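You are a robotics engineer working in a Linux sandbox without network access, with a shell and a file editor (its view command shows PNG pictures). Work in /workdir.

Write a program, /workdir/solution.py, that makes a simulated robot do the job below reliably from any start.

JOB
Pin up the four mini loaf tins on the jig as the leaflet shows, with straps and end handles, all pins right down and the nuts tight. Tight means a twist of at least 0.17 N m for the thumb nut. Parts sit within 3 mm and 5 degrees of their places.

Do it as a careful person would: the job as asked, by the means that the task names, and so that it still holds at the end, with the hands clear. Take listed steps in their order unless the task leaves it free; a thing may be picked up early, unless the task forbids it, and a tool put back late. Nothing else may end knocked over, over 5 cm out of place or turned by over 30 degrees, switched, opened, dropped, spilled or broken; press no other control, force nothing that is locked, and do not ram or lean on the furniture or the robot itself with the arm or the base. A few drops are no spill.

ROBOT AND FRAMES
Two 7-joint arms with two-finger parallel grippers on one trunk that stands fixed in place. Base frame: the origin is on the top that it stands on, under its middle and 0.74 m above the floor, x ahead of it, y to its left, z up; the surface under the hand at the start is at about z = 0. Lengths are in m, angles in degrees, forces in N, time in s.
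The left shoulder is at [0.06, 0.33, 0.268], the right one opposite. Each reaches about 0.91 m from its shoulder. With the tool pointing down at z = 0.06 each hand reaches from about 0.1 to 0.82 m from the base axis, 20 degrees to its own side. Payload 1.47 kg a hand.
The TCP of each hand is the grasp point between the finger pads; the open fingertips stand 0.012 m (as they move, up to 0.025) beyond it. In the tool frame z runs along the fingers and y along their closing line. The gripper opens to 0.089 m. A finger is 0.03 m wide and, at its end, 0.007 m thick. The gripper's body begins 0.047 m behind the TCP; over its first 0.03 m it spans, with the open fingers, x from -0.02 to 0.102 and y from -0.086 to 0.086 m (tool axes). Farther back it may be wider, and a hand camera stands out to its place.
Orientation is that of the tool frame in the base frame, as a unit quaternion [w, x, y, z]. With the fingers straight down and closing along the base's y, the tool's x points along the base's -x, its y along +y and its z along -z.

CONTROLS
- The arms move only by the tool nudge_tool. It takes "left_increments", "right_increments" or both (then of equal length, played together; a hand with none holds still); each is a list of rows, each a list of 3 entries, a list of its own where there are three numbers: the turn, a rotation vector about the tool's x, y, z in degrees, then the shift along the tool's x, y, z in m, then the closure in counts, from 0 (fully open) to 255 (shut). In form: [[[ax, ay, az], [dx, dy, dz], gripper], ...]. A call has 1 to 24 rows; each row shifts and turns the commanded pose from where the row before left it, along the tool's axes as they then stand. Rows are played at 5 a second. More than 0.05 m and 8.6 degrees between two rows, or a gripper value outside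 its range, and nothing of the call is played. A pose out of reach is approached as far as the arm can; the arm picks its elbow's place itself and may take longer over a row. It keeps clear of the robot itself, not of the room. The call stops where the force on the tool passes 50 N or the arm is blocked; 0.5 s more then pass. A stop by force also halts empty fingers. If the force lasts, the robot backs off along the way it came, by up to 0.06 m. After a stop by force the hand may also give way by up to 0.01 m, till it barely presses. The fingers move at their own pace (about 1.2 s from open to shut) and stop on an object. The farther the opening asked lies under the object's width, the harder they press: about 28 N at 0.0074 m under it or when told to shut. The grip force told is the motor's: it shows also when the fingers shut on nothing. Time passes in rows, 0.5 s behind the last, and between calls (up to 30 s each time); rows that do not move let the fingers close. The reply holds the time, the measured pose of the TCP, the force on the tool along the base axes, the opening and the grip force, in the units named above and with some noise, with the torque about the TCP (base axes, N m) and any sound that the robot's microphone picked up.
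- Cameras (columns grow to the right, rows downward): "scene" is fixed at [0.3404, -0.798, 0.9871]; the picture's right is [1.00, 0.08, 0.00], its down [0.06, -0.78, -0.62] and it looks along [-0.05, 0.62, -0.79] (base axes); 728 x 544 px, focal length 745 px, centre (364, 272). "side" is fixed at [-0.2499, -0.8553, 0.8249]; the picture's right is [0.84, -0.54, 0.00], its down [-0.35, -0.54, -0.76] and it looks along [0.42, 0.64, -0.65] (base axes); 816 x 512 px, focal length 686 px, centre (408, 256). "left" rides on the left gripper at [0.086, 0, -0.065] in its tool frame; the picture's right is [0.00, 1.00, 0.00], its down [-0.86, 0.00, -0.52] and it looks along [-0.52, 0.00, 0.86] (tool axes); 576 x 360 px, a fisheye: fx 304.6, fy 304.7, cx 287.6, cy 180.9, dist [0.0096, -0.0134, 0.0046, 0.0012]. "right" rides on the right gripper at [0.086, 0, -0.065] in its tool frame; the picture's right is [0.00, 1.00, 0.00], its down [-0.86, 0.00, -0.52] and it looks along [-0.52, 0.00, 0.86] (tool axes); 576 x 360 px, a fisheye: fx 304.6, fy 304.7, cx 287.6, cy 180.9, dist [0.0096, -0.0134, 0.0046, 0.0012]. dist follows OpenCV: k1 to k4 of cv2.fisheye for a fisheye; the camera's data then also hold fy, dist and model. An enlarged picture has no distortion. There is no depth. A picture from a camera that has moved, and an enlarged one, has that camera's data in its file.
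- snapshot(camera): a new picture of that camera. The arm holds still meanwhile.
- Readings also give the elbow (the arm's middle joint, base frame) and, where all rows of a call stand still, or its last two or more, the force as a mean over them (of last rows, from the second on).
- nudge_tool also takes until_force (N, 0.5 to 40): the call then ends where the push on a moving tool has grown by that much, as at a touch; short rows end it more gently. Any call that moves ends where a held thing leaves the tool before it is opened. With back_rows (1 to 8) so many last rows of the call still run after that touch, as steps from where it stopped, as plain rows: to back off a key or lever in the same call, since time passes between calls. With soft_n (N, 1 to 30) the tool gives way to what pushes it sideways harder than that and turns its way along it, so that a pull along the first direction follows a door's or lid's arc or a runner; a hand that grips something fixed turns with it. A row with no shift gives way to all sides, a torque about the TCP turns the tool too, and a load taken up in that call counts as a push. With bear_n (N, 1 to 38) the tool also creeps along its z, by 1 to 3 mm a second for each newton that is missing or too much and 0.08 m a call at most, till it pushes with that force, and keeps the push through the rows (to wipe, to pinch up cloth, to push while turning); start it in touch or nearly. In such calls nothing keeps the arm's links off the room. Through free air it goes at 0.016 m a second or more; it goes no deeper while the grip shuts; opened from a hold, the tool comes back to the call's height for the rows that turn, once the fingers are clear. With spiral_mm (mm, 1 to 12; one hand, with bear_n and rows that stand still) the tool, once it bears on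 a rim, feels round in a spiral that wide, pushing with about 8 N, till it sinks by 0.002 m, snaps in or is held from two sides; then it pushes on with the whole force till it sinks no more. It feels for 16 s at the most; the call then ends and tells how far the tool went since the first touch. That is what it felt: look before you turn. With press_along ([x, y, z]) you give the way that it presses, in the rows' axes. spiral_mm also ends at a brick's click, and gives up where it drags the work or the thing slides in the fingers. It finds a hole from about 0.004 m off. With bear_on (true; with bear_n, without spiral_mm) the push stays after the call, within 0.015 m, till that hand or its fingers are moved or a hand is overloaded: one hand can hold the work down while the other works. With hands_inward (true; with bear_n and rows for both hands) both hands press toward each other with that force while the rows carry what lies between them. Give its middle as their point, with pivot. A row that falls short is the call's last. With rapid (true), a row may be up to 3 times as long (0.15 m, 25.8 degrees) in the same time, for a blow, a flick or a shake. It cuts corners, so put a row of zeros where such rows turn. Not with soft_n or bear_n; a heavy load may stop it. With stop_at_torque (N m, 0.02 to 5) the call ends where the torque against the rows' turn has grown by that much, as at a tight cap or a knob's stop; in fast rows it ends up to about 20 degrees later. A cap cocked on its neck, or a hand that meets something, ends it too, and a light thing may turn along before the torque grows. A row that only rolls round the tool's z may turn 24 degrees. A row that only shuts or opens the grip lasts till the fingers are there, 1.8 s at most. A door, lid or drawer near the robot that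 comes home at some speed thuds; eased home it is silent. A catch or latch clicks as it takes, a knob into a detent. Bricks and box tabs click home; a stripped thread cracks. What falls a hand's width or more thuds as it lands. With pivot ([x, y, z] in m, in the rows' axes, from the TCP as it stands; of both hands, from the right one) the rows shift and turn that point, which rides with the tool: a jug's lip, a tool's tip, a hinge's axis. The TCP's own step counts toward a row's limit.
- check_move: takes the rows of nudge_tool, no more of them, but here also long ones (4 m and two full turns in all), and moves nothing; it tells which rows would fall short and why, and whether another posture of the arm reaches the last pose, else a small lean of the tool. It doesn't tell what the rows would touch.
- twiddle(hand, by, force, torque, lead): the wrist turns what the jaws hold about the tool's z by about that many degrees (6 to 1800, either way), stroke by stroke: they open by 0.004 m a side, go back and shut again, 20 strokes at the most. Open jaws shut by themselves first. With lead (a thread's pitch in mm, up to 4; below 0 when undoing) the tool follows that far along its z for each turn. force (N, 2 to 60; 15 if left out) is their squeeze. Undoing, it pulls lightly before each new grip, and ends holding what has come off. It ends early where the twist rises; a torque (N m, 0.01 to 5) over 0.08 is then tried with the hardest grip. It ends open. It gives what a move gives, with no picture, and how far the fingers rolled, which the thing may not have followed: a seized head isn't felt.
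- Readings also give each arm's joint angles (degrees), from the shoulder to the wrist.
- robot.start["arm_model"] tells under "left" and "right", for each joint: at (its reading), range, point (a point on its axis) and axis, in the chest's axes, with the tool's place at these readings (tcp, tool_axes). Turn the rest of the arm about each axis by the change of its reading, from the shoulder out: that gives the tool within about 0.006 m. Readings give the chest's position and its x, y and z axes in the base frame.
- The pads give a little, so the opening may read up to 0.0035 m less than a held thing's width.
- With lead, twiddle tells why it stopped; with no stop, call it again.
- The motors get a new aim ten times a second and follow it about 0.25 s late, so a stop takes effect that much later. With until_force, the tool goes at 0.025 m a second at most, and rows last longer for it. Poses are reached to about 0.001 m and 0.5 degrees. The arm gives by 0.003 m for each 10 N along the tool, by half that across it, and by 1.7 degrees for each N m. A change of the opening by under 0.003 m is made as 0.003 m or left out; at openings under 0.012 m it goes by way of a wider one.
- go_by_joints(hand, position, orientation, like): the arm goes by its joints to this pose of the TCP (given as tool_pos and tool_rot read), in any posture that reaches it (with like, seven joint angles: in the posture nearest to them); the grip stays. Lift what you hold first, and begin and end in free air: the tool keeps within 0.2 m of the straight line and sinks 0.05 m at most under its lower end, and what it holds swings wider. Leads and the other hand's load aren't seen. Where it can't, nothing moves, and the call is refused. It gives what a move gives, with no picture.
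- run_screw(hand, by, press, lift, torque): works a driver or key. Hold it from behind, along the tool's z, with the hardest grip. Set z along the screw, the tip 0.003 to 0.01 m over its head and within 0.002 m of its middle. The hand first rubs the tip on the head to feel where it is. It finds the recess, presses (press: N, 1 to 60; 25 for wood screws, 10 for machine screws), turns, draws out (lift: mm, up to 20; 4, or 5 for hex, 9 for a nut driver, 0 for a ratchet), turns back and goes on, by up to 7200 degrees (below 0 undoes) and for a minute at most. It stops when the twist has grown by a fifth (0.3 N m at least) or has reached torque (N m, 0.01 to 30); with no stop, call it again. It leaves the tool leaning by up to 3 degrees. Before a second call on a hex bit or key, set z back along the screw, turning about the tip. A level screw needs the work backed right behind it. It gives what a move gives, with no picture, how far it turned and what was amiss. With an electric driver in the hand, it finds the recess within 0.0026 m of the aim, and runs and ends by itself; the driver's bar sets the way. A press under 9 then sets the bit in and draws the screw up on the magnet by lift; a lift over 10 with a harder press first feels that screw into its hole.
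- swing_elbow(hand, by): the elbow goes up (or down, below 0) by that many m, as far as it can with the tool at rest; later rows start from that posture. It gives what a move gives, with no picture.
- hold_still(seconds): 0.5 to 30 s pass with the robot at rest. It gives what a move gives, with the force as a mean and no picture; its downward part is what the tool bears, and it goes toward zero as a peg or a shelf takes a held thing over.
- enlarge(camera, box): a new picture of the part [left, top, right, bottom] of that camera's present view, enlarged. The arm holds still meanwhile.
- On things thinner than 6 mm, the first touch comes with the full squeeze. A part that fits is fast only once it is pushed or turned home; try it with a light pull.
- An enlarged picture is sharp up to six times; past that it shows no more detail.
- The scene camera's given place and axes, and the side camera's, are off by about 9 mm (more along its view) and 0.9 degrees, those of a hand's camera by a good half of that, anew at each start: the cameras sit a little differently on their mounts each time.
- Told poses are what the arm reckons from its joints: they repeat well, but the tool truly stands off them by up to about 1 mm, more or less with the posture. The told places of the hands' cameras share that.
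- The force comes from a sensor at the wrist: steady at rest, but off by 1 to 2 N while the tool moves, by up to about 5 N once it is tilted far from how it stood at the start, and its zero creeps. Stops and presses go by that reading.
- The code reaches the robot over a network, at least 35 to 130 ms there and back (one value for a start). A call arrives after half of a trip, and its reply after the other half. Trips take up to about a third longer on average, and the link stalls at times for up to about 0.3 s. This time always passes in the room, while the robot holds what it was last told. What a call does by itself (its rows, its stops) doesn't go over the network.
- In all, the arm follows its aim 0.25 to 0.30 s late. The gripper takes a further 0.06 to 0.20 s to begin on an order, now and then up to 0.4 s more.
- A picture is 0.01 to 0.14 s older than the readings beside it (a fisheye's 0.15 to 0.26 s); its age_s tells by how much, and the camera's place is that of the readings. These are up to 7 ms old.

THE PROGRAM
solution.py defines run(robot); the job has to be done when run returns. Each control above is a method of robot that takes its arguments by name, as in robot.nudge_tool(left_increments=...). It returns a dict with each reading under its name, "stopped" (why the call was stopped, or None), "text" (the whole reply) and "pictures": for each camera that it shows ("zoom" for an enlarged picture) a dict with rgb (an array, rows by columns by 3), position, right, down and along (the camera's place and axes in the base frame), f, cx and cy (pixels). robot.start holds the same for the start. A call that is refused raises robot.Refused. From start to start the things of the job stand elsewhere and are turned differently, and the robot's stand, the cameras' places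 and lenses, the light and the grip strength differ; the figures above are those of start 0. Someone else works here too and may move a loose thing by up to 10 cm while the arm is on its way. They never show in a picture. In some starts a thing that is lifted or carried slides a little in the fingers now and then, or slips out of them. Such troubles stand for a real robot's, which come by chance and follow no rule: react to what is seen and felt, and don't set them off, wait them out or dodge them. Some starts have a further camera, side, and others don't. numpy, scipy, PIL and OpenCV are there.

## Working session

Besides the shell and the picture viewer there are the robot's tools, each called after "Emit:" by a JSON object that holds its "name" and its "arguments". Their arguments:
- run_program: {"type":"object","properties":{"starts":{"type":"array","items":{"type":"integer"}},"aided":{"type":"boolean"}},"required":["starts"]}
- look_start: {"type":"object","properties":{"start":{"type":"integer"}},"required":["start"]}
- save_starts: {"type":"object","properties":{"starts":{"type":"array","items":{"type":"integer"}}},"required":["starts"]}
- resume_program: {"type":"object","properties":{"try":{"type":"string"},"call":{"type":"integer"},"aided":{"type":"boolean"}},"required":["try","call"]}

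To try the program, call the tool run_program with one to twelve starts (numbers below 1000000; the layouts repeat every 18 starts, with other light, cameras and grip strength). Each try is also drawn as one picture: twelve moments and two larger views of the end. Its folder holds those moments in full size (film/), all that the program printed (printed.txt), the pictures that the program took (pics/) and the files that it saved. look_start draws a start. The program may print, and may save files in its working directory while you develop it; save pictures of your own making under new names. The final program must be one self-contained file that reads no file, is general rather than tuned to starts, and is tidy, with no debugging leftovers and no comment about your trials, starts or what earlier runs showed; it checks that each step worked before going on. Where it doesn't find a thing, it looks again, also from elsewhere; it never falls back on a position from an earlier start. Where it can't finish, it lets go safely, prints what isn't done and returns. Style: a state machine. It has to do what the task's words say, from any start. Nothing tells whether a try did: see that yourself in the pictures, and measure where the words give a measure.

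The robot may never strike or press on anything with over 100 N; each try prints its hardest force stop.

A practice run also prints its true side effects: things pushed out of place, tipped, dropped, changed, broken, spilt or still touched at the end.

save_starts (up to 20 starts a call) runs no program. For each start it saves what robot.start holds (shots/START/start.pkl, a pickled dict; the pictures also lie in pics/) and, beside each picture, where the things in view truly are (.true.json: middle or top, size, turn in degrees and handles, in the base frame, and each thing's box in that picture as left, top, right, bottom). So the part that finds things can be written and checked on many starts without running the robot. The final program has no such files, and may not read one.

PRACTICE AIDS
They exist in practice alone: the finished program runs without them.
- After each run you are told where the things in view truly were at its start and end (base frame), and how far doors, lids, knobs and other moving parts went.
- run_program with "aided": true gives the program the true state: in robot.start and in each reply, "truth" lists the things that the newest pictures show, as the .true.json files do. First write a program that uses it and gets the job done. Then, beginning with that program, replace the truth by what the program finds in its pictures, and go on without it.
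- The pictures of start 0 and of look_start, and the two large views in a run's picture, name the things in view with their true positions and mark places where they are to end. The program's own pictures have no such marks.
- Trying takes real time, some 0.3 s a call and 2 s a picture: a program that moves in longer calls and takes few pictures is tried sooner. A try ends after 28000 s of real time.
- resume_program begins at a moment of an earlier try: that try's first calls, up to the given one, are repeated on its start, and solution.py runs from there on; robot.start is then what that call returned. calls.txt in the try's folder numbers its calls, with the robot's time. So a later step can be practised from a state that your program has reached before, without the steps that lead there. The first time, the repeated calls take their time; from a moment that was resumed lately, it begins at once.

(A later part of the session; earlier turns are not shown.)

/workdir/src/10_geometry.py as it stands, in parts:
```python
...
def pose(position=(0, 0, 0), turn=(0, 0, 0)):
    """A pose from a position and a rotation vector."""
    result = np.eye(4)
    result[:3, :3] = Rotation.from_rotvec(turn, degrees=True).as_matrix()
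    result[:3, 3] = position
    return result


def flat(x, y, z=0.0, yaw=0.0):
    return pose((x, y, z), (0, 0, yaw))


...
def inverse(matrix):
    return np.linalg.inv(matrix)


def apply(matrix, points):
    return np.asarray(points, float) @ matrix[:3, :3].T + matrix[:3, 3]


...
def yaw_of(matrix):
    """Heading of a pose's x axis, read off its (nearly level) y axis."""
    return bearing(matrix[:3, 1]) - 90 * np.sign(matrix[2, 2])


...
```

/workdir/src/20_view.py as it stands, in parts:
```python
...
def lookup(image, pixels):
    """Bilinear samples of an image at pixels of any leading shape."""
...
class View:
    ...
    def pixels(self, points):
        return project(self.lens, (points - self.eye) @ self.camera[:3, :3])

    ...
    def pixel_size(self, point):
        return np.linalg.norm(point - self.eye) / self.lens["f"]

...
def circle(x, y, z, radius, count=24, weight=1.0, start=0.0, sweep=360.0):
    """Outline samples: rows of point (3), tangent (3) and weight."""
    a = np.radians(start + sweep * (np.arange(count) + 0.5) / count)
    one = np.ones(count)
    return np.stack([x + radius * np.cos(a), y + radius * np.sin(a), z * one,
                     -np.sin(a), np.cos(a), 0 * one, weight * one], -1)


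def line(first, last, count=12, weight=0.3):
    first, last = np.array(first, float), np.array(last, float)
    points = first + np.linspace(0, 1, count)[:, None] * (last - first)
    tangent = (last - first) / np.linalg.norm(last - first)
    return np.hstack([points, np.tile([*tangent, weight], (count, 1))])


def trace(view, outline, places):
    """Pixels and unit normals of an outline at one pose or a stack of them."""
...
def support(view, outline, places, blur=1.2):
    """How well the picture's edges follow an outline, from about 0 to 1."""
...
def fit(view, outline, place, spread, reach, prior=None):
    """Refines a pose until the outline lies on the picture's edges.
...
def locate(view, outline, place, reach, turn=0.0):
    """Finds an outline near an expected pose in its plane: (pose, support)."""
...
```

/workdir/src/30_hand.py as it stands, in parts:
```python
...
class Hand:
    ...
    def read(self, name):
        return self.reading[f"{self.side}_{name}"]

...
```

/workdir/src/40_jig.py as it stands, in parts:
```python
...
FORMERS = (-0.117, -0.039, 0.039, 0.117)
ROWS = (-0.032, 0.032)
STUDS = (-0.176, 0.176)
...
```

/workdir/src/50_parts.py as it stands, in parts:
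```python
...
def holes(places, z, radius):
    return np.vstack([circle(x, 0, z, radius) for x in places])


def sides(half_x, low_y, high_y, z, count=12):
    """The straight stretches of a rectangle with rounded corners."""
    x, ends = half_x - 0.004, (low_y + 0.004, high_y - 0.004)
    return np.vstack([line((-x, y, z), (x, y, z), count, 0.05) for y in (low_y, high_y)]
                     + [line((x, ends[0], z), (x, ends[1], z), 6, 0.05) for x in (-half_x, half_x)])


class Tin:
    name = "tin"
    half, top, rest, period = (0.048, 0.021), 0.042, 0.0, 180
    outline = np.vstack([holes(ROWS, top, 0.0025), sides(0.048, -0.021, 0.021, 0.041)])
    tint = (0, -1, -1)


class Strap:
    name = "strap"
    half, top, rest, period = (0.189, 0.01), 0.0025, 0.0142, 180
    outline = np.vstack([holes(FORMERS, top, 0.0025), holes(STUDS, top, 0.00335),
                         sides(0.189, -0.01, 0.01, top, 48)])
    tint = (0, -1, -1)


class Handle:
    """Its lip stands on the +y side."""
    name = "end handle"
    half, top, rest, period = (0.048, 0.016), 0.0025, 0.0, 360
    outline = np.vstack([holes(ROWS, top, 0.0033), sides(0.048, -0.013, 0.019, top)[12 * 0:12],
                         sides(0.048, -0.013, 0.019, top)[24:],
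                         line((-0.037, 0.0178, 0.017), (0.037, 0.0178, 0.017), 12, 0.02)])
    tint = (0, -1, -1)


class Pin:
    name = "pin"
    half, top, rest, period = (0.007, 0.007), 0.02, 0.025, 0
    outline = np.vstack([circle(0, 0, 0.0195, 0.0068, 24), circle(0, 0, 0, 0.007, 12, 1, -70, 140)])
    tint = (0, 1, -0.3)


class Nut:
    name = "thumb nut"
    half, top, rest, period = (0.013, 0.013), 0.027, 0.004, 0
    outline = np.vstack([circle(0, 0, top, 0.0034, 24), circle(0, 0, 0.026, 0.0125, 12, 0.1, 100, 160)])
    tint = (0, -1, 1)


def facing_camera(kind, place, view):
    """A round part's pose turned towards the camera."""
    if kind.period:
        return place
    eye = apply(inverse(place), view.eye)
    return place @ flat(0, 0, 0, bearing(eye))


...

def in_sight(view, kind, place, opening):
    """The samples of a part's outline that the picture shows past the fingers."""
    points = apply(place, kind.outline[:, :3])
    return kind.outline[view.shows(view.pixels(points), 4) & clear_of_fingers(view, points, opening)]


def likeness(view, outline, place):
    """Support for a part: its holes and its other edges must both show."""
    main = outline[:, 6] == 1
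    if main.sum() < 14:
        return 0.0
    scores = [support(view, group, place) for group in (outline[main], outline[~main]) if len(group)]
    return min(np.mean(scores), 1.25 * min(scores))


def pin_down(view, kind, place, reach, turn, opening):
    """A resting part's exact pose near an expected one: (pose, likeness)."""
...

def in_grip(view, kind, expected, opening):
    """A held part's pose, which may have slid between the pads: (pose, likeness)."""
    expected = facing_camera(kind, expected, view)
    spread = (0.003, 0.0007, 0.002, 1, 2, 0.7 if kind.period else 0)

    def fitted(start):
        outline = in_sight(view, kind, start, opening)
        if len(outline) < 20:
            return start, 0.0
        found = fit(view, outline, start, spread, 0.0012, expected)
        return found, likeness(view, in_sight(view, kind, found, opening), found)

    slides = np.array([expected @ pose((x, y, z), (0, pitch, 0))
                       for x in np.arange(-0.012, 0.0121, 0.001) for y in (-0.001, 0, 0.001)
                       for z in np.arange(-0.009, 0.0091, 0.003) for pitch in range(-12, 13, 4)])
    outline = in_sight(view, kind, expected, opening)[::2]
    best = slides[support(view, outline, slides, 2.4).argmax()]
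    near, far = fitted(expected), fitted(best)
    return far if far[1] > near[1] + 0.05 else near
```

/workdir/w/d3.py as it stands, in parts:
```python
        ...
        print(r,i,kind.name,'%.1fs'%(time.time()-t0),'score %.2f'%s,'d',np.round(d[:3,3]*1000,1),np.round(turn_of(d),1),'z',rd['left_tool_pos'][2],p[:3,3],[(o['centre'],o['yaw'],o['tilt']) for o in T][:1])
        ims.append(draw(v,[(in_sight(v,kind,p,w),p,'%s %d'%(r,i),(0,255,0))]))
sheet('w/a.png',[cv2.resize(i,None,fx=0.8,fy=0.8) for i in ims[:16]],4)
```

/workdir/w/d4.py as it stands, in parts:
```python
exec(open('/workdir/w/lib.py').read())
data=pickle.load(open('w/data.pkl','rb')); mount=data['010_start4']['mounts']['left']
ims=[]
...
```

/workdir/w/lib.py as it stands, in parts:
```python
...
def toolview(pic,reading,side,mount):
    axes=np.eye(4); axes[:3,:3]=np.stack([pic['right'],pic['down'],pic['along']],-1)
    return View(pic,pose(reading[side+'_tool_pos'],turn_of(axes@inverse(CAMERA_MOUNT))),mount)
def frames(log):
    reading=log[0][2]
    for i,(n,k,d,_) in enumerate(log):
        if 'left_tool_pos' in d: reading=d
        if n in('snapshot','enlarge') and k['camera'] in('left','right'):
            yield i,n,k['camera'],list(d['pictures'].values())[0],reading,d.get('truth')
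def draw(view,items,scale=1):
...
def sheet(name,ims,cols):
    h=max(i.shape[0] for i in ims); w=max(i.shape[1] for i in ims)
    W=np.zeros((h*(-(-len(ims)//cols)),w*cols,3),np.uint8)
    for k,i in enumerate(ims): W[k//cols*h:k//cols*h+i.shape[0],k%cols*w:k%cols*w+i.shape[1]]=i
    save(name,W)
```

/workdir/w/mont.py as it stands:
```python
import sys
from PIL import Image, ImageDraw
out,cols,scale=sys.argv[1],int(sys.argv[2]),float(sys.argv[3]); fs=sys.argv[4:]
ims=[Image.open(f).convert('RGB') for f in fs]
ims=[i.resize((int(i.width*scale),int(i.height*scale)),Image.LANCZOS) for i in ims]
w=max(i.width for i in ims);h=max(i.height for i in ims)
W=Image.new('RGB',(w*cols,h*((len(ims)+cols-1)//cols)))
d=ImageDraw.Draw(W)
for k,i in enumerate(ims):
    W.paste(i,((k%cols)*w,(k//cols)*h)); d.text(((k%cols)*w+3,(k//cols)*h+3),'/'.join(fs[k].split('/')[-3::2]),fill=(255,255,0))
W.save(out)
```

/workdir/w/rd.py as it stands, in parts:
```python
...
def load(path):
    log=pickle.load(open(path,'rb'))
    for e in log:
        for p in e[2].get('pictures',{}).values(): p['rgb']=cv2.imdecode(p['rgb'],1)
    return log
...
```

View /workdir/w/a.png

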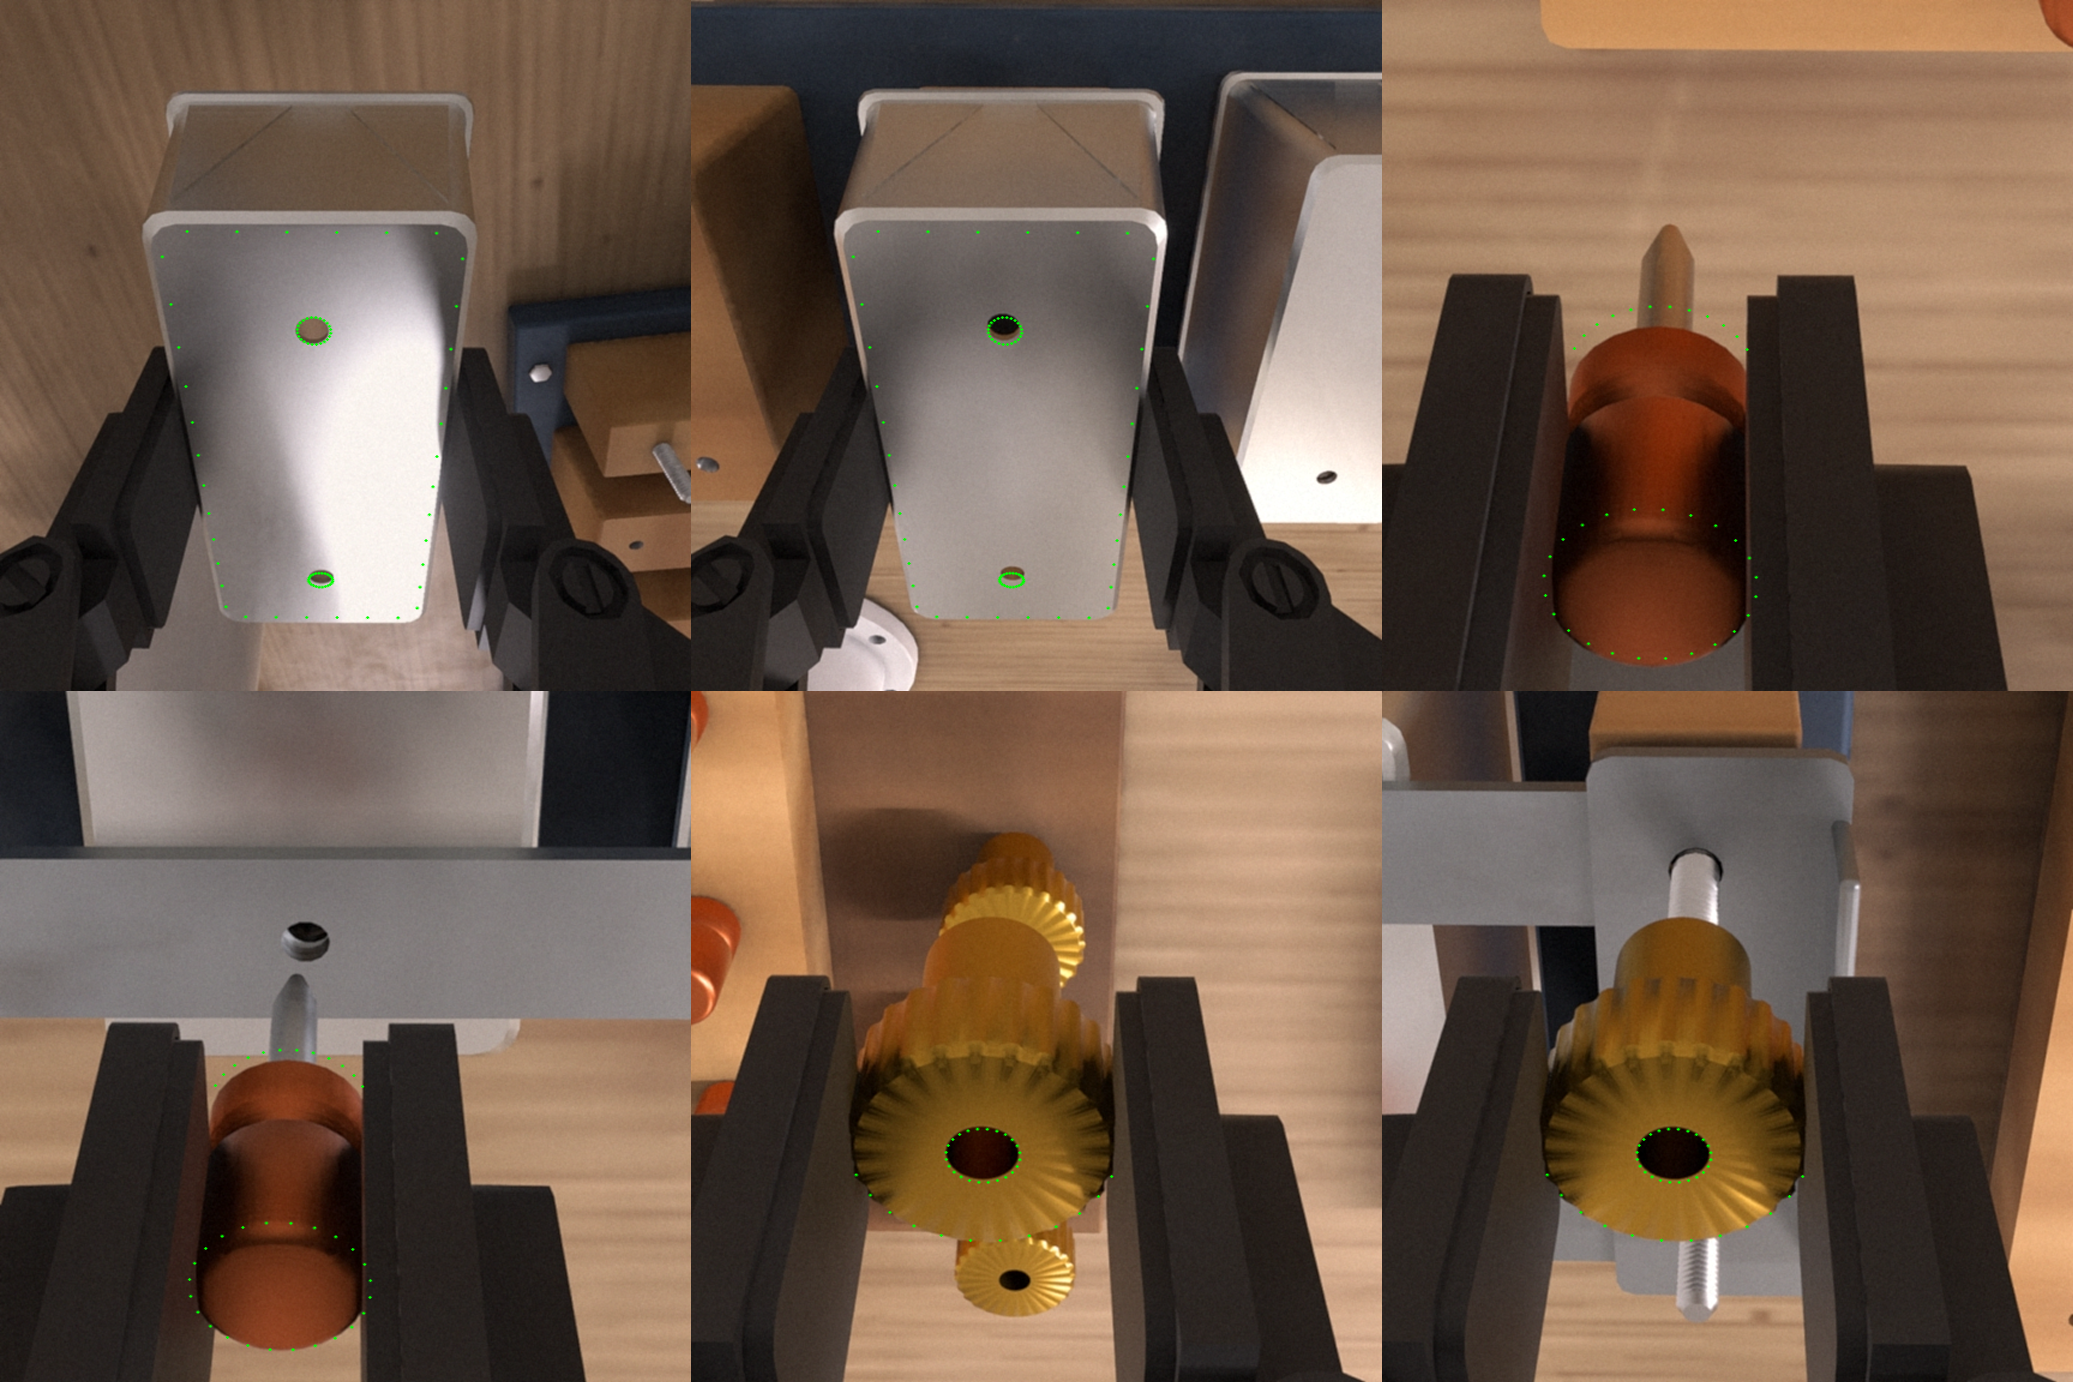

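```bash
cd /workdir; cat > w/d5.py <<'E'
exec(open('/workdir/w/lib.py').read())
data=pickle.load(open('w/data.pkl','rb')); mount=data['010_start4']['mounts']['left']
def get(r,idx,dz):
    log=load(f'runs/{r}_start4/log.pkl')
    return [(v:=toolview(pic,rd,cam,mount),v.tool@pose((0,0,dz),(180,0,0))) for i,n,cam,pic,rd,tr in frames(log) if i in idx]
def scan(name,vs,make,vals):
    out=[]
    for v,p in vs:
        best=[]
        for a in vals:
            o=make(a); px,nm=trace(v,o,p)
            d=lookup(v.channels,px+nm)-lookup(v.channels,px-nm)
            best.append(np.linalg.norm((d*[1,1.5,1.5]),axis=-1).mean())
        best=np.array(best); k=best.argmax(); out.append('%.2f(%.2f)'%(vals[k]*1000,best[k]))
    print(name,*out)
R=lambda a,b:np.arange(a,b,0.00005)
tins=get('007',(34,37,49,52,64,67,79,82),0.046)
tins=[(v,fit(v,holes(ROWS,0.042,0.0024),p,(0.003,0.001,0,0,1,1),0.002)) for v,p in tins]
scan('tin hole r',tins,lambda a:holes(ROWS,0.042,a),R(0.0018,0.003))
scan('tin near x',tins,lambda a:line((a,-.015,0.0405),(a,.015,0.0405)),R(0.046,0.055))
scan('tin far x',tins,lambda a:line((-a,-.015,0.0415),(-a,.015,0.0415)),R(0.046,0.055))
scan('tin y+',tins,lambda a:line((-.04,a,0.041),(.04,a,0.041)),R(0.019,0.0245))
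scan('tin y-',tins,lambda a:line((-.04,-a,0.041),(.04,-a,0.041)),R(0.019,0.0245))
scan('tin rim x',tins,lambda a:line((a,-.015,0.0005),(a,.015,0.0005)),R(0.054,0.06))
nuts=get('009',(14,17,39,42),0.0435)
nuts=[(v,fit(v,circle(0,0,.027,.0033),p,(0.003,0.001,0,0,0,0),0.001)) for v,p in nuts]
print([np.round((inverse(v.tool)@p)[:3,3]*1000,2) for v,p in nuts])
scan('nut hole r',nuts,lambda a:circle(0,0,0.027,a),R(0.0028,0.004))
scan('nut collar side',nuts,lambda a:np.vstack([line((0,s*a,0.001),(0,s*a,0.003),4) for s in(-1,1)]),R(0.006,0.009))
scan('nut collar z',nuts,lambda a:circle(0,0,a,0.0075,12,1,-50,100),R(-0.003,0.003))
scan('nut far r',nuts,lambda a:circle(0,0,0.0265,a,12,1,130,100),R(0.011,0.014))
pins=get('008',(11,14,31,34,51,54,72,75),0.0305)
scan('pin shoulder z r6.5',pins,lambda a:circle(0,0,a,0.0065,12,1,-70,140),R(-0.002,0.004))
scan('pin shoulder z r7',pins,lambda a:circle(0,0,a,0.007,12,1,-70,140),R(-0.002,0.004))
scan('pin far r',pins,lambda a:circle(0,0,0.0195,a,12,1,110,140),R(0.005,0.009))
scan('pin top near r',pins,lambda a:circle(0,0,0.02,a,12,1,-70,140),R(0.003,0.009))
scan('pin shank r',pins,lambda a:np.vstack([line((0,s*a,-0.013),(0,s*a,-0.008),4) for s in(-1,1)]),R(0.0015,0.003))
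scan('pin tip z',pins,lambda a:line((0,-0.0003,a),(0,0.0003,a),3),R(-0.024,-0.017))
E
python3 w/d5.py; python3 - <<'E'
exec(open('/workdir/w/lib.py').read())
data=pickle.load(open('/workdir/w/data.pkl','rb')); mount=data['010_start4']['mounts']['left']
log=load('/workdir/runs/008_start4/log.pkl'); ims=[]
for i,n,cam,pic,rd,tr in frames(log):
    if i in (11,34):
        v=toolview(pic,rd,cam,mount); p=v.tool@pose((0,0,0.0305),(180,0,0))
        # side-on redraw: the y-z plane through the pin
        y,z=np.meshgrid(np.arange(-0.012,0.012,0.00005),np.arange(0.032,-0.024,-0.00005))
        px=v.pixels(apply(p,np.stack([0*y,y,z],-1))).astype(np.float32)
        im=cv2.remap(pic['rgb'],px[...,0],px[...,1],cv2.INTER_CUBIC)
        for zz in range(-24,32,2): r=int((0.032-zz/1000)/0.00005); im[min(r,len(im)-1),::8]=(0,255,0); cv2.putText(im,str(zz),(0,r),0,0.4,(255,255,0))
        for yy in range(-10,11,2): im[::8,int((yy/1000+0.012)/0.00005)]=(0,255,0)
        ims.append(im)
sheet('/workdir/w/a.png',ims,2)
E
```

```text
tin hole r 2.40(0.69) 2.35(0.80) 2.40(0.50) 2.35(0.76) 2.40(0.47) 2.35(0.83) 2.45(0.32) 2.40(0.79)
tin near x 50.90(0.54) 50.95(0.39) 48.65(0.41) 50.65(0.34) 50.95(0.29) 51.00(0.36) 51.05(0.44) 51.20(0.36)
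tin far x 51.30(0.29) 51.30(0.19) 51.35(0.39) 51.35(0.22) 51.00(0.52) 51.00(0.14) 50.70(0.35) 50.75(0.26)
tin y+ 22.85(0.41) 22.90(0.63) 21.90(0.54) 22.55(0.58) 22.05(0.47) 22.90(0.62) 23.20(0.51) 23.25(0.65)
tin y- 21.90(0.41) 22.95(0.70) 22.70(0.44) 22.60(0.62) 23.05(0.50) 23.05(0.64) 22.20(0.53) 23.35(0.59)
tin rim x 56.15(0.38) 58.20(0.60) 56.10(0.36) 56.50(0.72) 56.55(0.22) 58.55(0.56) 57.35(0.40) 58.10(0.74)
[array([ 0.34, -0.09, 43.5 ]), array([ 0.33, -0.12, 43.5 ]), array([ 0.2 , -0.03, 43.5 ]), array([ 0.19, -0.  , 43.5 ])]
nut hole r 3.20(1.43) 3.20(1.55) 3.25(1.57) 3.20(1.57)
nut collar side 7.50(0.25) 7.45(0.43) 7.35(0.27) 7.45(0.30)
nut collar z 0.15(0.48) 0.35(0.94) -0.10(0.63) 0.10(0.99)
nut far r 12.30(0.33) 12.15(0.63) 12.15(0.59) 12.15(0.53)
pin shoulder z r6.5 1.70(0.94) 1.70(0.72) 0.80(0.86) 0.80(0.72) 0.75(0.95) 0.75(0.72) 0.50(0.78) 0.55(0.73)
pin shoulder z r7 2.40(0.81) 2.40(0.65) 1.50(0.76) 1.50(0.69) 1.45(0.73) 1.45(0.65) 1.25(0.82) 1.25(0.79)
pin far r 7.20(0.37) 7.25(0.44) 6.60(0.60) 6.60(0.64) 6.35(0.81) 6.40(0.69) 6.65(0.50) 6.65(0.58)
pin top near r 6.70(0.26) 6.75(0.24) 6.75(0.29) 5.30(0.26) 6.75(0.24) 5.60(0.28) 7.60(0.23) 5.50(0.25)
pin shank r 2.15(0.24) 2.15(0.21) 2.15(0.35) 2.15(0.26) 2.15(0.43) 2.15(0.27) 2.30(0.29) 2.15(0.17)
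pin tip z -19.50(0.52) -19.45(0.56) -20.55(0.32) -20.45(0.60) -22.65(0.89) -20.40(0.65) -20.90(0.28) -21.65(0.75)
```

View /workdir/w/a.png

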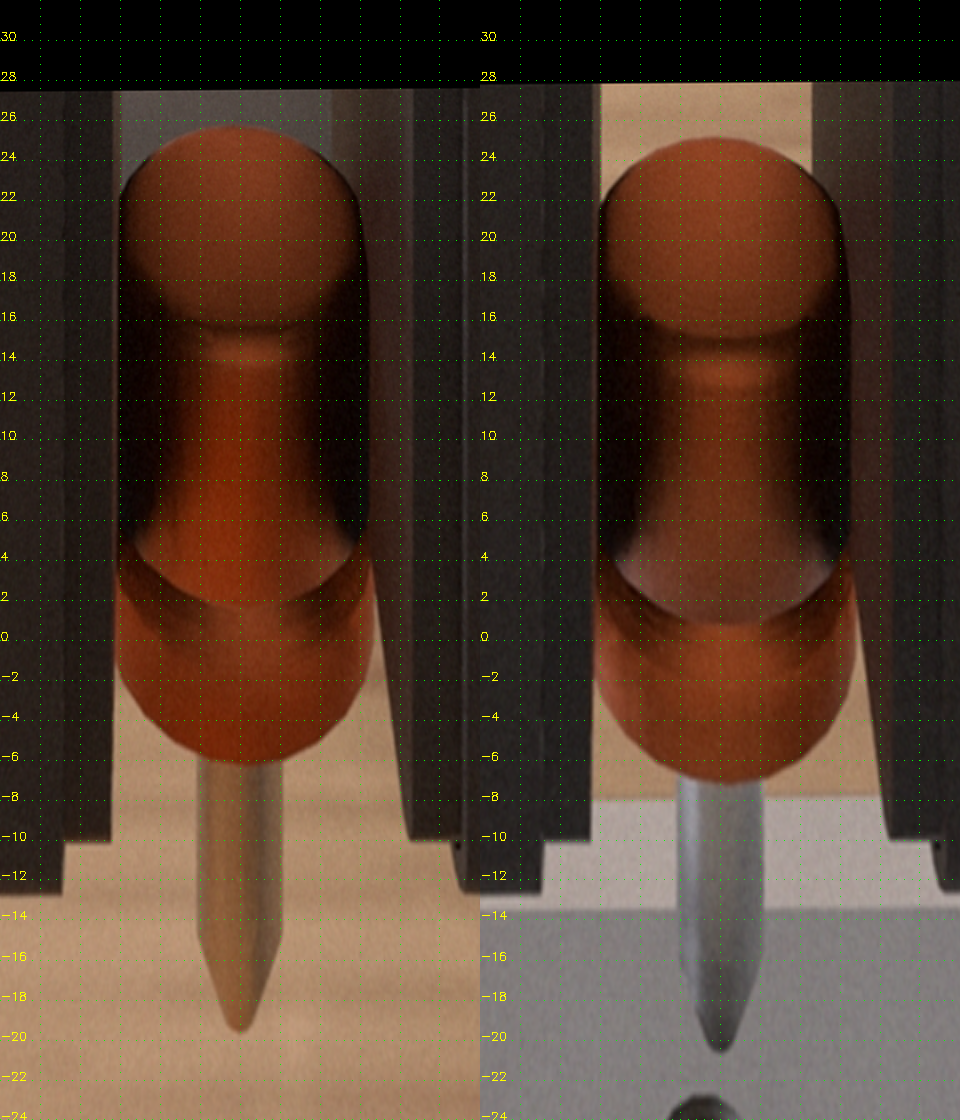

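```bash
cd /workdir; python3 - <<'E'
import re
s=open('src/50_parts.py').read()
s=s.replace('''    half, top, rest, period = (0.048, 0.021), 0.042, 0.0, 180
    outline = np.vstack([holes(ROWS, top, 0.0025), sides(0.048, -0.021, 0.021, 0.041)])''','''    half, top, rest, period = (0.051, 0.023), 0.042, 0.0, 180
    outline = held_outline = np.vstack([holes(ROWS, top, 0.0024), sides(0.051, -0.023, 0.023, 0.041)])''')
s=s.replace('''    outline = np.vstack([holes(FORMERS, top, 0.0025), holes(STUDS, top, 0.00335),
                         sides(0.189, -0.01, 0.01, top, 48)])''','''    outline = held_outline = np.vstack([holes(FORMERS, top, 0.0024), holes(STUDS, top, 0.0033),
                                        sides(0.189, -0.01, 0.01, top, 48)])''')
s=s.replace('''    outline = np.vstack([holes(ROWS, top, 0.0033), sides(0.048, -0.013, 0.019, top)[12 * 0:12],
                         sides(0.048, -0.013, 0.019, top)[24:],
                         line((-0.037, 0.0178, 0.017), (0.037, 0.0178, 0.017), 12, 0.02)])''','''    outline = held_outline = np.vstack([holes(ROWS, top, 0.0033), sides(0.048, -0.013, 0.019, top)[:12],
                         sides(0.048, -0.013, 0.019, top)[24:],
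                         line((-0.037, 0.0178, 0.017), (0.037, 0.0178, 0.017), 12, 0.02)])''')
s=s.replace('''    outline = np.vstack([circle(0, 0, 0.0195, 0.0068, 24), circle(0, 0, 0, 0.007, 12, 1, -70, 140)])''','''    ends = np.vstack([circle(0, 0, top, 0.006, 14, 1, 100, 160), circle(0, 0, 0.0003, 0.0064, 14, 1, -75, 150)])
    outline = np.vstack([ends, *(line((0, y, 0.009), (0, y, 0.018), 6, 0.5) for y in (-0.0063, 0.0063))])
    held_outline = np.vstack([ends, *(line((0, 0.00215 * s, -0.0153), (0, 0.0007 * s, -0.0197), 6, 0.5) for s in (-1, 1))])''')
s=s.replace('''    outline = np.vstack([circle(0, 0, top, 0.0034, 24), circle(0, 0, 0.026, 0.0125, 12, 0.1, 100, 160)])''','''    outline = np.vstack([circle(0, 0, top, 0.0032), circle(0, 0, 0.0265, 0.0122, 12, 0.05, 100, 160)])
    held_outline = np.vstack([outline, circle(0, 0, 0, 0.0075, 16, 1, -65, 130)])''')
s=s.replace('''def in_sight(view, kind, place, opening):
    """The samples of a part's outline that the picture shows past the fingers."""
    points = apply(place, kind.outline[:, :3])
    return kind.outline[view''','''def in_sight(view, outline, place, opening):
    """The samples of an outline that the picture shows past the fingers."""
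    points = apply(place, outline[:, :3])
    return outline[view''')
a,b=s.split('def in_grip')
a=a.replace('in_sight(view, kind, ','in_sight(view, kind.outline, ')
b=b.replace('in_sight(view, kind, ','in_sight(view, kind.held_outline, ')
s=a+'def in_grip'+b
s=s.replace('''    scores = [support(view, group, place) for''','''    blur = 1.2 * np.clip(round(0.0003 / view.pixel_size(place[:3, 3])), 1, 3)
    scores = [support(view, group, place, blur) for''')
open('src/50_parts.py','w').write(s)
E
sed -i 's/in_sight(v,kind,p,w)/in_sight(v,kind.held_outline,p,w)/' w/d3.py; python3 w/d3.py | cut -c1-170
```

```text
007 34 tin 0.2s score 0.88 d [ 1. -0. -0.] [-0.  -0.8  0.3] z 0.1301 [0.1658 0.5097 0.0841] [([0.166, 0.509, 0.105], -8.0, 0)]
007 37 tin 0.2s score 0.93 d [ 0.6  0.  -0.3] [-0.1 -0.7  0.3] z 0.0916 [0.3009 0.133  0.0453] [([0.3, 0.133, 0.066], -90.0, 0)]
007 49 tin 0.2s score 0.90 d [ 1.3  0.  -0.5] [-0.  -0.9  0.3] z 0.1319 [0.143  0.6935 0.0854] [([0.142, 0.692, 0.105], 137.0, 0)]
007 52 tin 0.2s score 0.94 d [ 0.7  0.  -0.9] [-0.1 -0.6  0.4] z 0.091 [0.302  0.2105 0.0441] [([0.301, 0.21, 0.065], 90.0, 0)]
007 64 tin 0.2s score 0.93 d [1.  0.1 0.2] [-0.1 -0.4  0.2] z 0.1313 [0.3691 0.5029 0.0855] [([0.369, 0.503, 0.106], -104.0, 0)]
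007 67 tin 0.2s score 0.88 d [ 0.4  0.1 -0.2] [-0.2 -0.1  0.2] z 0.0917 [0.3007 0.2894 0.0455] [([0.3, 0.289, 0.066], -90.0, 0)]
007 79 tin 0.2s score 0.90 d [2.9 0.1 0.8] [-0.1 -0.4  0.2] z 0.1311 [0.2949 0.6645 0.0859] [([0.294, 0.665, 0.106], -82.0, 0)]
007 82 tin 0.2s score 0.87 d [2.2 0.1 0.3] [-0.1 -0.2  0.2] z 0.0925 [0.3024 0.3669 0.0468] [([0.302, 0.367, 0.067], -90.0, 0)]
007 94 strap 0.2s score 0.93 d [-0.2  0.   0.4] [-0.  -0.6  0.3] z 0.1171 [0.4176 0.25   0.0952] [([0.417, 0.25, 0.096], -90.0, 0)]
007 97 strap 0.2s score 0.71 d [0.1 0.  0.8] [ 0.  -0.9  0.2] z 0.1041 [0.2684 0.25   0.0826] [([0.268, 0.249, 0.083], -90.0, 0)]
007 110 strap 0.2s score 0.92 d [0.8 0.1 0.6] [ 0.  -0.6  0.2] z 0.1167 [0.4655 0.2507 0.095 ] [([0.465, 0.25, 0.096], -90.0, 0)]
007 113 strap 0.2s score 0.80 d [1.1 0.  1. ] [ 0.  -0.9  0.2] z 0.1041 [0.3308 0.2513 0.0828] [([0.331, 0.251, 0.083], -90.0, 0)]
008 11 pin 0.1s score 0.94 d [-1.5  0.  -0.7] [-0.1 -1.4 -3.1] z 0.1359 [ 0.1941 -0.0051  0.1047] [([0.195, -0.005, 0.106], -90.0, 0)]
008 14 pin 0.1s score 0.79 d [-1.4  0.1 -0.6] [-0.2 -1.3 -3.1] z 0.1212 [0.2677 0.1332 0.0901] [([0.268, 0.133, 0.091], -90.0, 0)]
008 16 pin 0.1s score -0.37 d [-1.  -0.1 -0.2] [-0.4 -1.1 -3.1] z 0.093 [0.2685 0.1329 0.0623] [([0.3, 0.133, 0.039], -90.0, 0)]
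008 18 pin 0.1s score 0.04 d [0.2 0.2 0.2] [-0.2  0.3 -3.1] z 0.0886 [0.2701 0.1335 0.0583] [([0.3, 0.133, 0.039], -90.0, 0)]
008 31 pin 0.1s score 0.84 d [-0.8  0.1 -0.8] [-0.2 -1.5 -3.1] z 0.1356 [ 0.2362 -0.0049  0.1043] [([0.237, -0.005, 0.106], -90.0, 0)]
008 34 pin 0.1s score 0.86 d [-0.8  0.1 -0.8] [-0.2 -1.3 -3.1] z 0.1211 [0.2686 0.2115 0.0898] [([0.269, 0.211, 0.091], -90.0, 0)]
008 36 pin 0.1s score -0.01 d [-0.4  0.1 -0.3] [ 0.4 -0.7 -3.1] z 0.099 [0.2683 0.2115 0.0682] [([0.269, 0.25, 0.061], -90.0, 0)]
008 38 pin 0.1s score -0.33 d [ 1.1 -0.5  1.3] [-0.3  0.1 -3.1] z 0.0918 [0.2706 0.2107 0.0626] [([0.301, 0.211, 0.039], 90.0, 0)]
008 51 pin 0.1s score 0.78 d [-1.3  0.  -1.5] [-0.1 -1.4 -3.1] z 0.1359 [ 0.2801 -0.0055  0.1039] [([0.28, -0.006, 0.105], -90.0, 0)]
008 54 pin 0.1s score 0.88 d [-1.4  0.1 -1.5] [ 0.  -1.  -3.1] z 0.1203 [0.2677 0.2912 0.0883] [([0.268, 0.291, 0.089], -90.0, 0)]
008 56 pin 0.1s score 0.74 d [-1.4  0.1 -1.5] [-0.  -1.  -3.1] z 0.1136 [0.2681 0.2911 0.0816] [([0.269, 0.291, 0.083], -90.0, 0)]
008 59 pin 0.1s score 0.11 d [ 0.7 -0.1  0.7] [-0.8 -0.3 -3.1] z 0.0878 [0.2716 0.289  0.058 ] [([0.3, 0.289, 0.039], -90.0, 0)]
008 72 pin 0.1s score 0.80 d [-0.   0.1 -0.1] [ 0.1 -1.6 -3.1] z 0.1359 [ 0.3236 -0.0049  0.1053] [([0.324, -0.005, 0.106], -90.0, 0)]
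008 75 pin 0.1s score 0.82 d [-0.3  0.1 -0.4] [ 0.1 -1.4 -3.1] z 0.122 [0.271  0.3674 0.0911] [([0.272, 0.367, 0.092], -90.0, 0)]
008 77 pin 0.1s score 0.81 d [-0.2  0.1 -0.3] [ 0.1 -1.  -3.1] z 0.1124 [0.272  0.3673 0.0816] [([0.272, 0.367, 0.083], -90.0, 0)]
008 80 pin 0.1s score 0.04 d [ 0.1 -0.2 -0.1] [ 0.6 -0.3 -3.1] z 0.0882 [0.2707 0.3666 0.0576] [([0.3, 0.367, 0.039], -89.0, 0)]
008 92 end handle 0.1s score 0.93 d [-0.5  0.1  1.3] [-0.1 -0.1 -0. ] z 0.131 [ 0.4473 -0.0147  0.1013] [([0.447, -0.018, 0.109], -96.0, 0)]
008 95 end handle 0.1s score 0.84 d [-0.1  0.1  0.6] [-0.1  0.2  0. ] z 0.1166 [0.3013 0.0741 0.0863] [([0.301, 0.071, 0.094], -90.0, 0)]
008 108 end handle 0.1s score 0.91 d [0.  0.1 0.7] [-0.1 -0.2 -0. ] z 0.1313 [ 0.4719 -0.0907  0.1011] [([0.473, -0.094, 0.109], -74.0, 0)]
008 111 end handle 0.1s score 0.68 d [0.1 0.1 0.6] [-0.   0.1  0. ] z 0.116 [0.2994 0.4263 0.0856] [([0.299, 0.429, 0.093], 90.0, 0)]
009 14 thumb nut 0.1s score 0.86 d [ 0.4 -0.   0.3] [-0.2  0.6 -3.1] z 0.1369 [ 0.3244 -0.1049  0.0937] []
009 17 thumb nut 0.1s score 0.96 d [-0.   0.  -0.1] [-0.1  0.5 -3.1] z 0.1283 [0.332  0.0747 0.0847] [([0.301, 0.071, 0.071], -90.0, 0)]
009 20 thumb nut 0.1s score 0.95 d [-1.2  0.4  2.4] [ 1.1 -0.2 -3.1] z 0.1117 [0.3317 0.0739 0.0706] [([0.301, 0.071, 0.071], -90.0, 0)]
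009 39 thumb nut 0.1s score 0.95 d [0.6 0.1 0.5] [ 0.1  0.3 -3.1] z 0.1374 [ 0.2814 -0.1049  0.0944] []
009 42 thumb nut 0.1s score 0.96 d [0.2 0.1 0.1] [ 0.1  0.2 -3.1] z 0.1288 [0.2699 0.0742 0.0854] [([0.299, 0.072, 0.071], -90.0, 0)]
009 45 thumb nut 0.1s score 0.91 d [-3.9  0.2  2.2] [-0.  12.2 -3.1] z 0.1142 [0.2673 0.0741 0.0729] [([0.299, 0.072, 0.071], -90.0, 0)]
```

```bash
cd /workdir; cat > w/d6.py <<'E'
exec(open('/workdir/w/lib.py').read())
import time
data=pickle.load(open('w/data.pkl','rb')); mount=data['010_start4']['mounts']['left']
J=flat(0.3,0.25)
cases={'007':{30:(Tin,flat(0.166,0.509,0,82)),45:(Tin,flat(0.142,0.693,0,47)),60:(Tin,flat(0.369,0.503,0,-14)),75:(Tin,flat(0.293,0.665,0,8)),
 41:(Tin,J@flat(0,-.117,.018)),56:(Tin,J@flat(0,-.039,.018)),71:(Tin,J@flat(0,.039,.018)),86:(Tin,J@flat(0,.117,.018)),
 90:(Strap,flat(.418,.25,.0142,90)),106:(Strap,flat(.466,.25,.0142,90)),102:(Strap,J@flat(-.032,0,.06,90)),118:(Strap,J@flat(.032,0,.06,90))},
 '008':{6:(Pin,flat(.195,-.005,.025)),26:(Pin,flat(.238,-.005,.025)),46:(Pin,flat(.281,-.005,.025)),67:(Pin,flat(.324,-.005,.025)),
 **{i:(Pin,J@flat(-.032,y,.0625)) for i,y in zip((21,41,62,83),FORMERS)},
 88:(Handle,flat(.447,-.018,0,-186)@flat(0,-.003)),104:(Handle,flat(.473,-.094,0,-164)@flat(0,-.003)),99:(Handle,J@flat(0,-.176,.0625,180)),115:(Handle,J@flat(0,.176,.0625))},
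 '009':{9:(Nut,flat(.324,-.106,.004)),34:(Nut,flat(.281,-.106,.004)),29:(Nut,J@flat(.032,-.176,.065)),54:(Nut,J@flat(-.032,-.176,.065))}}
ims=[]
for r,c in cases.items():
    for i,n,cam,pic,rd,tr in frames(load(f'runs/{r}_start4/log.pkl')):
        if i not in c: continue
        kind,exp=c[i]; w=rd['left_width']; v=toolview(pic,rd,cam,mount); t0=time.time()
        p,s=pin_down(v,kind,exp@flat(0.004,-0.003,0,1),0.01,min(0.5/kind.half[0],9),w); d=inverse(exp)@p
        print(r,i,kind.name,'%.1fs'%(time.time()-t0),'score %.2f'%s,'d',np.round((p[:2,3]-exp[:2,3])*1000,1),np.round(yaw_of(d),1) if kind.period else '')
        if kind in(Handle,Strap): ims.append(draw(v,[(in_sight(v,kind.outline,p,w),p,'%s %d'%(r,i),(0,255,0))]))
    
sheet('w/a.png',[cv2.resize(i,None,fx=0.85,fy=0.85) for i in ims[:16]],4)
for r,c in {'008':{14:(-.032,-.117,.0625,.0024),34:(-.032,-.039,.0625,.0024),54:(-.032,.039,.0625,.0024),75:(-.032,.117,.0625,.0024)},'009':{17:(.032,-.176,.065,.0033),42:(-.032,-.176,.065,.0033)}}.items():
    for i,n,cam,pic,rd,tr in frames(load(f'runs/{r}_start4/log.pkl')):
        if i not in c: continue
        v=toolview(pic,rd,cam,mount); x,y,z,rad=c[i]; exp=facing_camera(Pin,J@flat(x,y,z),v)
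        p,s=locate(v,circle(0,0,0,rad,24,1,-110,220),exp,0.0025); print(r,i,np.round((p[:2,3]-exp[:2,3])*1000,1),s)
E
python3 w/d6.py
```

```text
007 30 tin 0.2s score 0.93 d [-0.5  0.5] 0.3
007 41 tin 0.1s score 0.96 d [0.9 0. ] 0.7
007 45 tin 0.1s score 0.95 d [0.2 0.8] 0.1
007 56 tin 0.1s score 0.94 d [ 1.1 -0.3] 0.6
007 60 tin 0.1s score 0.94 d [0.3 0.4] -0.0
007 71 tin 0.1s score 0.94 d [1.2 0.7] 0.1
007 75 tin 0.1s score 0.92 d [0.7 1.3] 0.4
007 86 tin 0.1s score 0.96 d [1.3 0.5] 0.2
007 90 strap 0.2s score 0.94 d [0.3 0.1] 0.2
007 102 strap 0.2s score 0.66 d [ 0.6 -0.1] 0.4
007 106 strap 0.2s score 0.94 d [0.9 0. ] 0.1
007 118 strap 0.2s score 0.74 d [0.9 1. ] 0.1
008 6 pin 0.1s score 0.92 d [0.3 0.3] 
008 21 pin 0.1s score 0.93 d [ 0.  -0.3] 
008 26 pin 0.1s score 0.84 d [0.2 0.2] 
008 41 pin 0.1s score 0.93 d [ 1.1 -0. ] 
008 46 pin 0.1s score 0.85 d [0.5 0.3] 
008 62 pin 0.1s score 0.93 d [-0.1  0.8] 
008 67 pin 0.1s score 0.85 d [0.2 0.4] 
008 83 pin 0.1s score 0.94 d [ 0.6 -0. ] 
008 88 end handle 0.1s score 0.96 d [ 0.1 -0.2] 0.0
008 99 end handle 0.1s score 0.50 d [-0.3  0.3] -0.2
008 104 end handle 0.1s score 0.93 d [-0.1  0.7] -1.3
008 115 end handle 0.1s score 0.70 d [ 0.9 -0.1] 0.2
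009 9 thumb nut 0.1s score 0.92 d [-0.2  1. ] 
009 29 thumb nut 0.1s score 0.89 d [0.3 0.1] 
009 34 thumb nut 0.1s score 0.92 d [0.2 1.3] 
009 54 thumb nut 0.1s score 0.91 d [0.1 0.2] 
008 14 [ 0.8 -1. ] 0.8732942383770189
008 34 [ 0.1 -0.2] 0.7226436888207614
008 54 [0.7 0.3] 0.8622019281232136
008 75 [0.6 0.8] 0.762534171824993
009 17 [ 1.  -0.1] 0.8129450491397323
009 42 [-0.5  0.8] 0.8041434862869691
```

View /workdir/w/a.png

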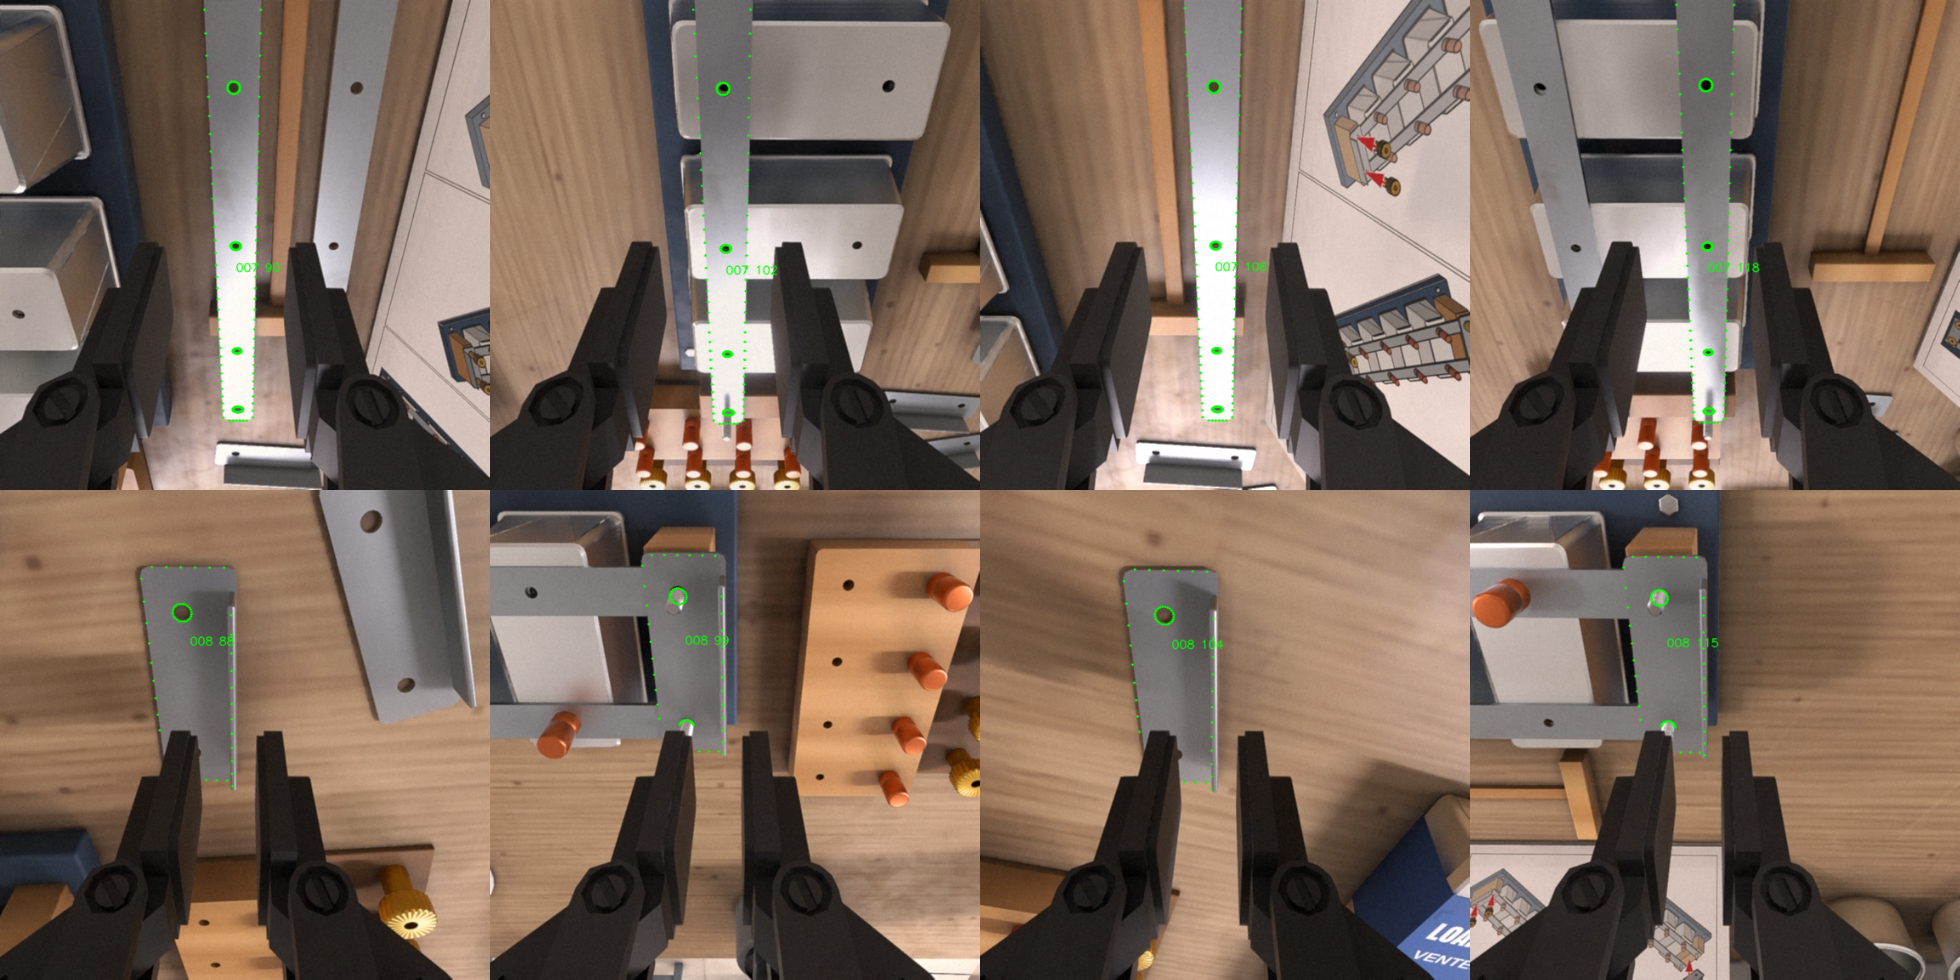

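```bash
cd /workdir; python3 w/mont.py w/a.png 2 1.3 runs/011_start1/pics/032_left.png runs/011_start1/pics/035_left.png runs/011_start11/pics/03[25]_left.png; cat runs/011_start1/out.txt | head -12
```

```text
jig [0.3105 0.0496] 0.0 0.7373887 13.3
left 6 [0.03   0.4384 5.547 ] [ 0.016  -0.4076 -0.2452] [0.3001 0.0502 0.0001] 0.3 0.023
left 8 [-1.7401  1.5183  4.5543] [ 0.2175 -0.332  -0.1986] [0.3011 0.0484 0.0001] 0.35 0.273
left 6 [-1.2808  1.7543  4.7982] [ 0.1555 -0.5712  0.2727] [0.3008 0.0489 0.0001] -0.19 0.237
left 7 [-1.2522  1.5357  4.9819] [ 0.106  -0.5187  0.2493] [0.3008 0.049  0.0001] -0.17 0.291
left 7 [-1.5103  1.7155  5.2699] [ 0.2579 -0.6137  0.1278] [ 0.3007  0.049  -0.0007] -0.05 0.34
left 6 [-1.5874  1.597   5.4106] [ 0.2658 -0.5721  0.1145] [ 0.3007  0.049  -0.0008] -0.03 0.324
t 38.4
  view [0.301 0.349 0.039] [0.3785 0.3551 0.3193] 4 0
  view [0.131 0.299 0.039] [0.1824 0.2765 0.2739] -24 0
  view [0.441 0.049 0.019] [0.4356 0.0527 0.2605] -36 15
right 7 [ 0.242   0.0475 -8.0672] [0.0461 0.0177 0.0156] [ 0.2995  0.0556 -0.0002] 0.17 0.048
```

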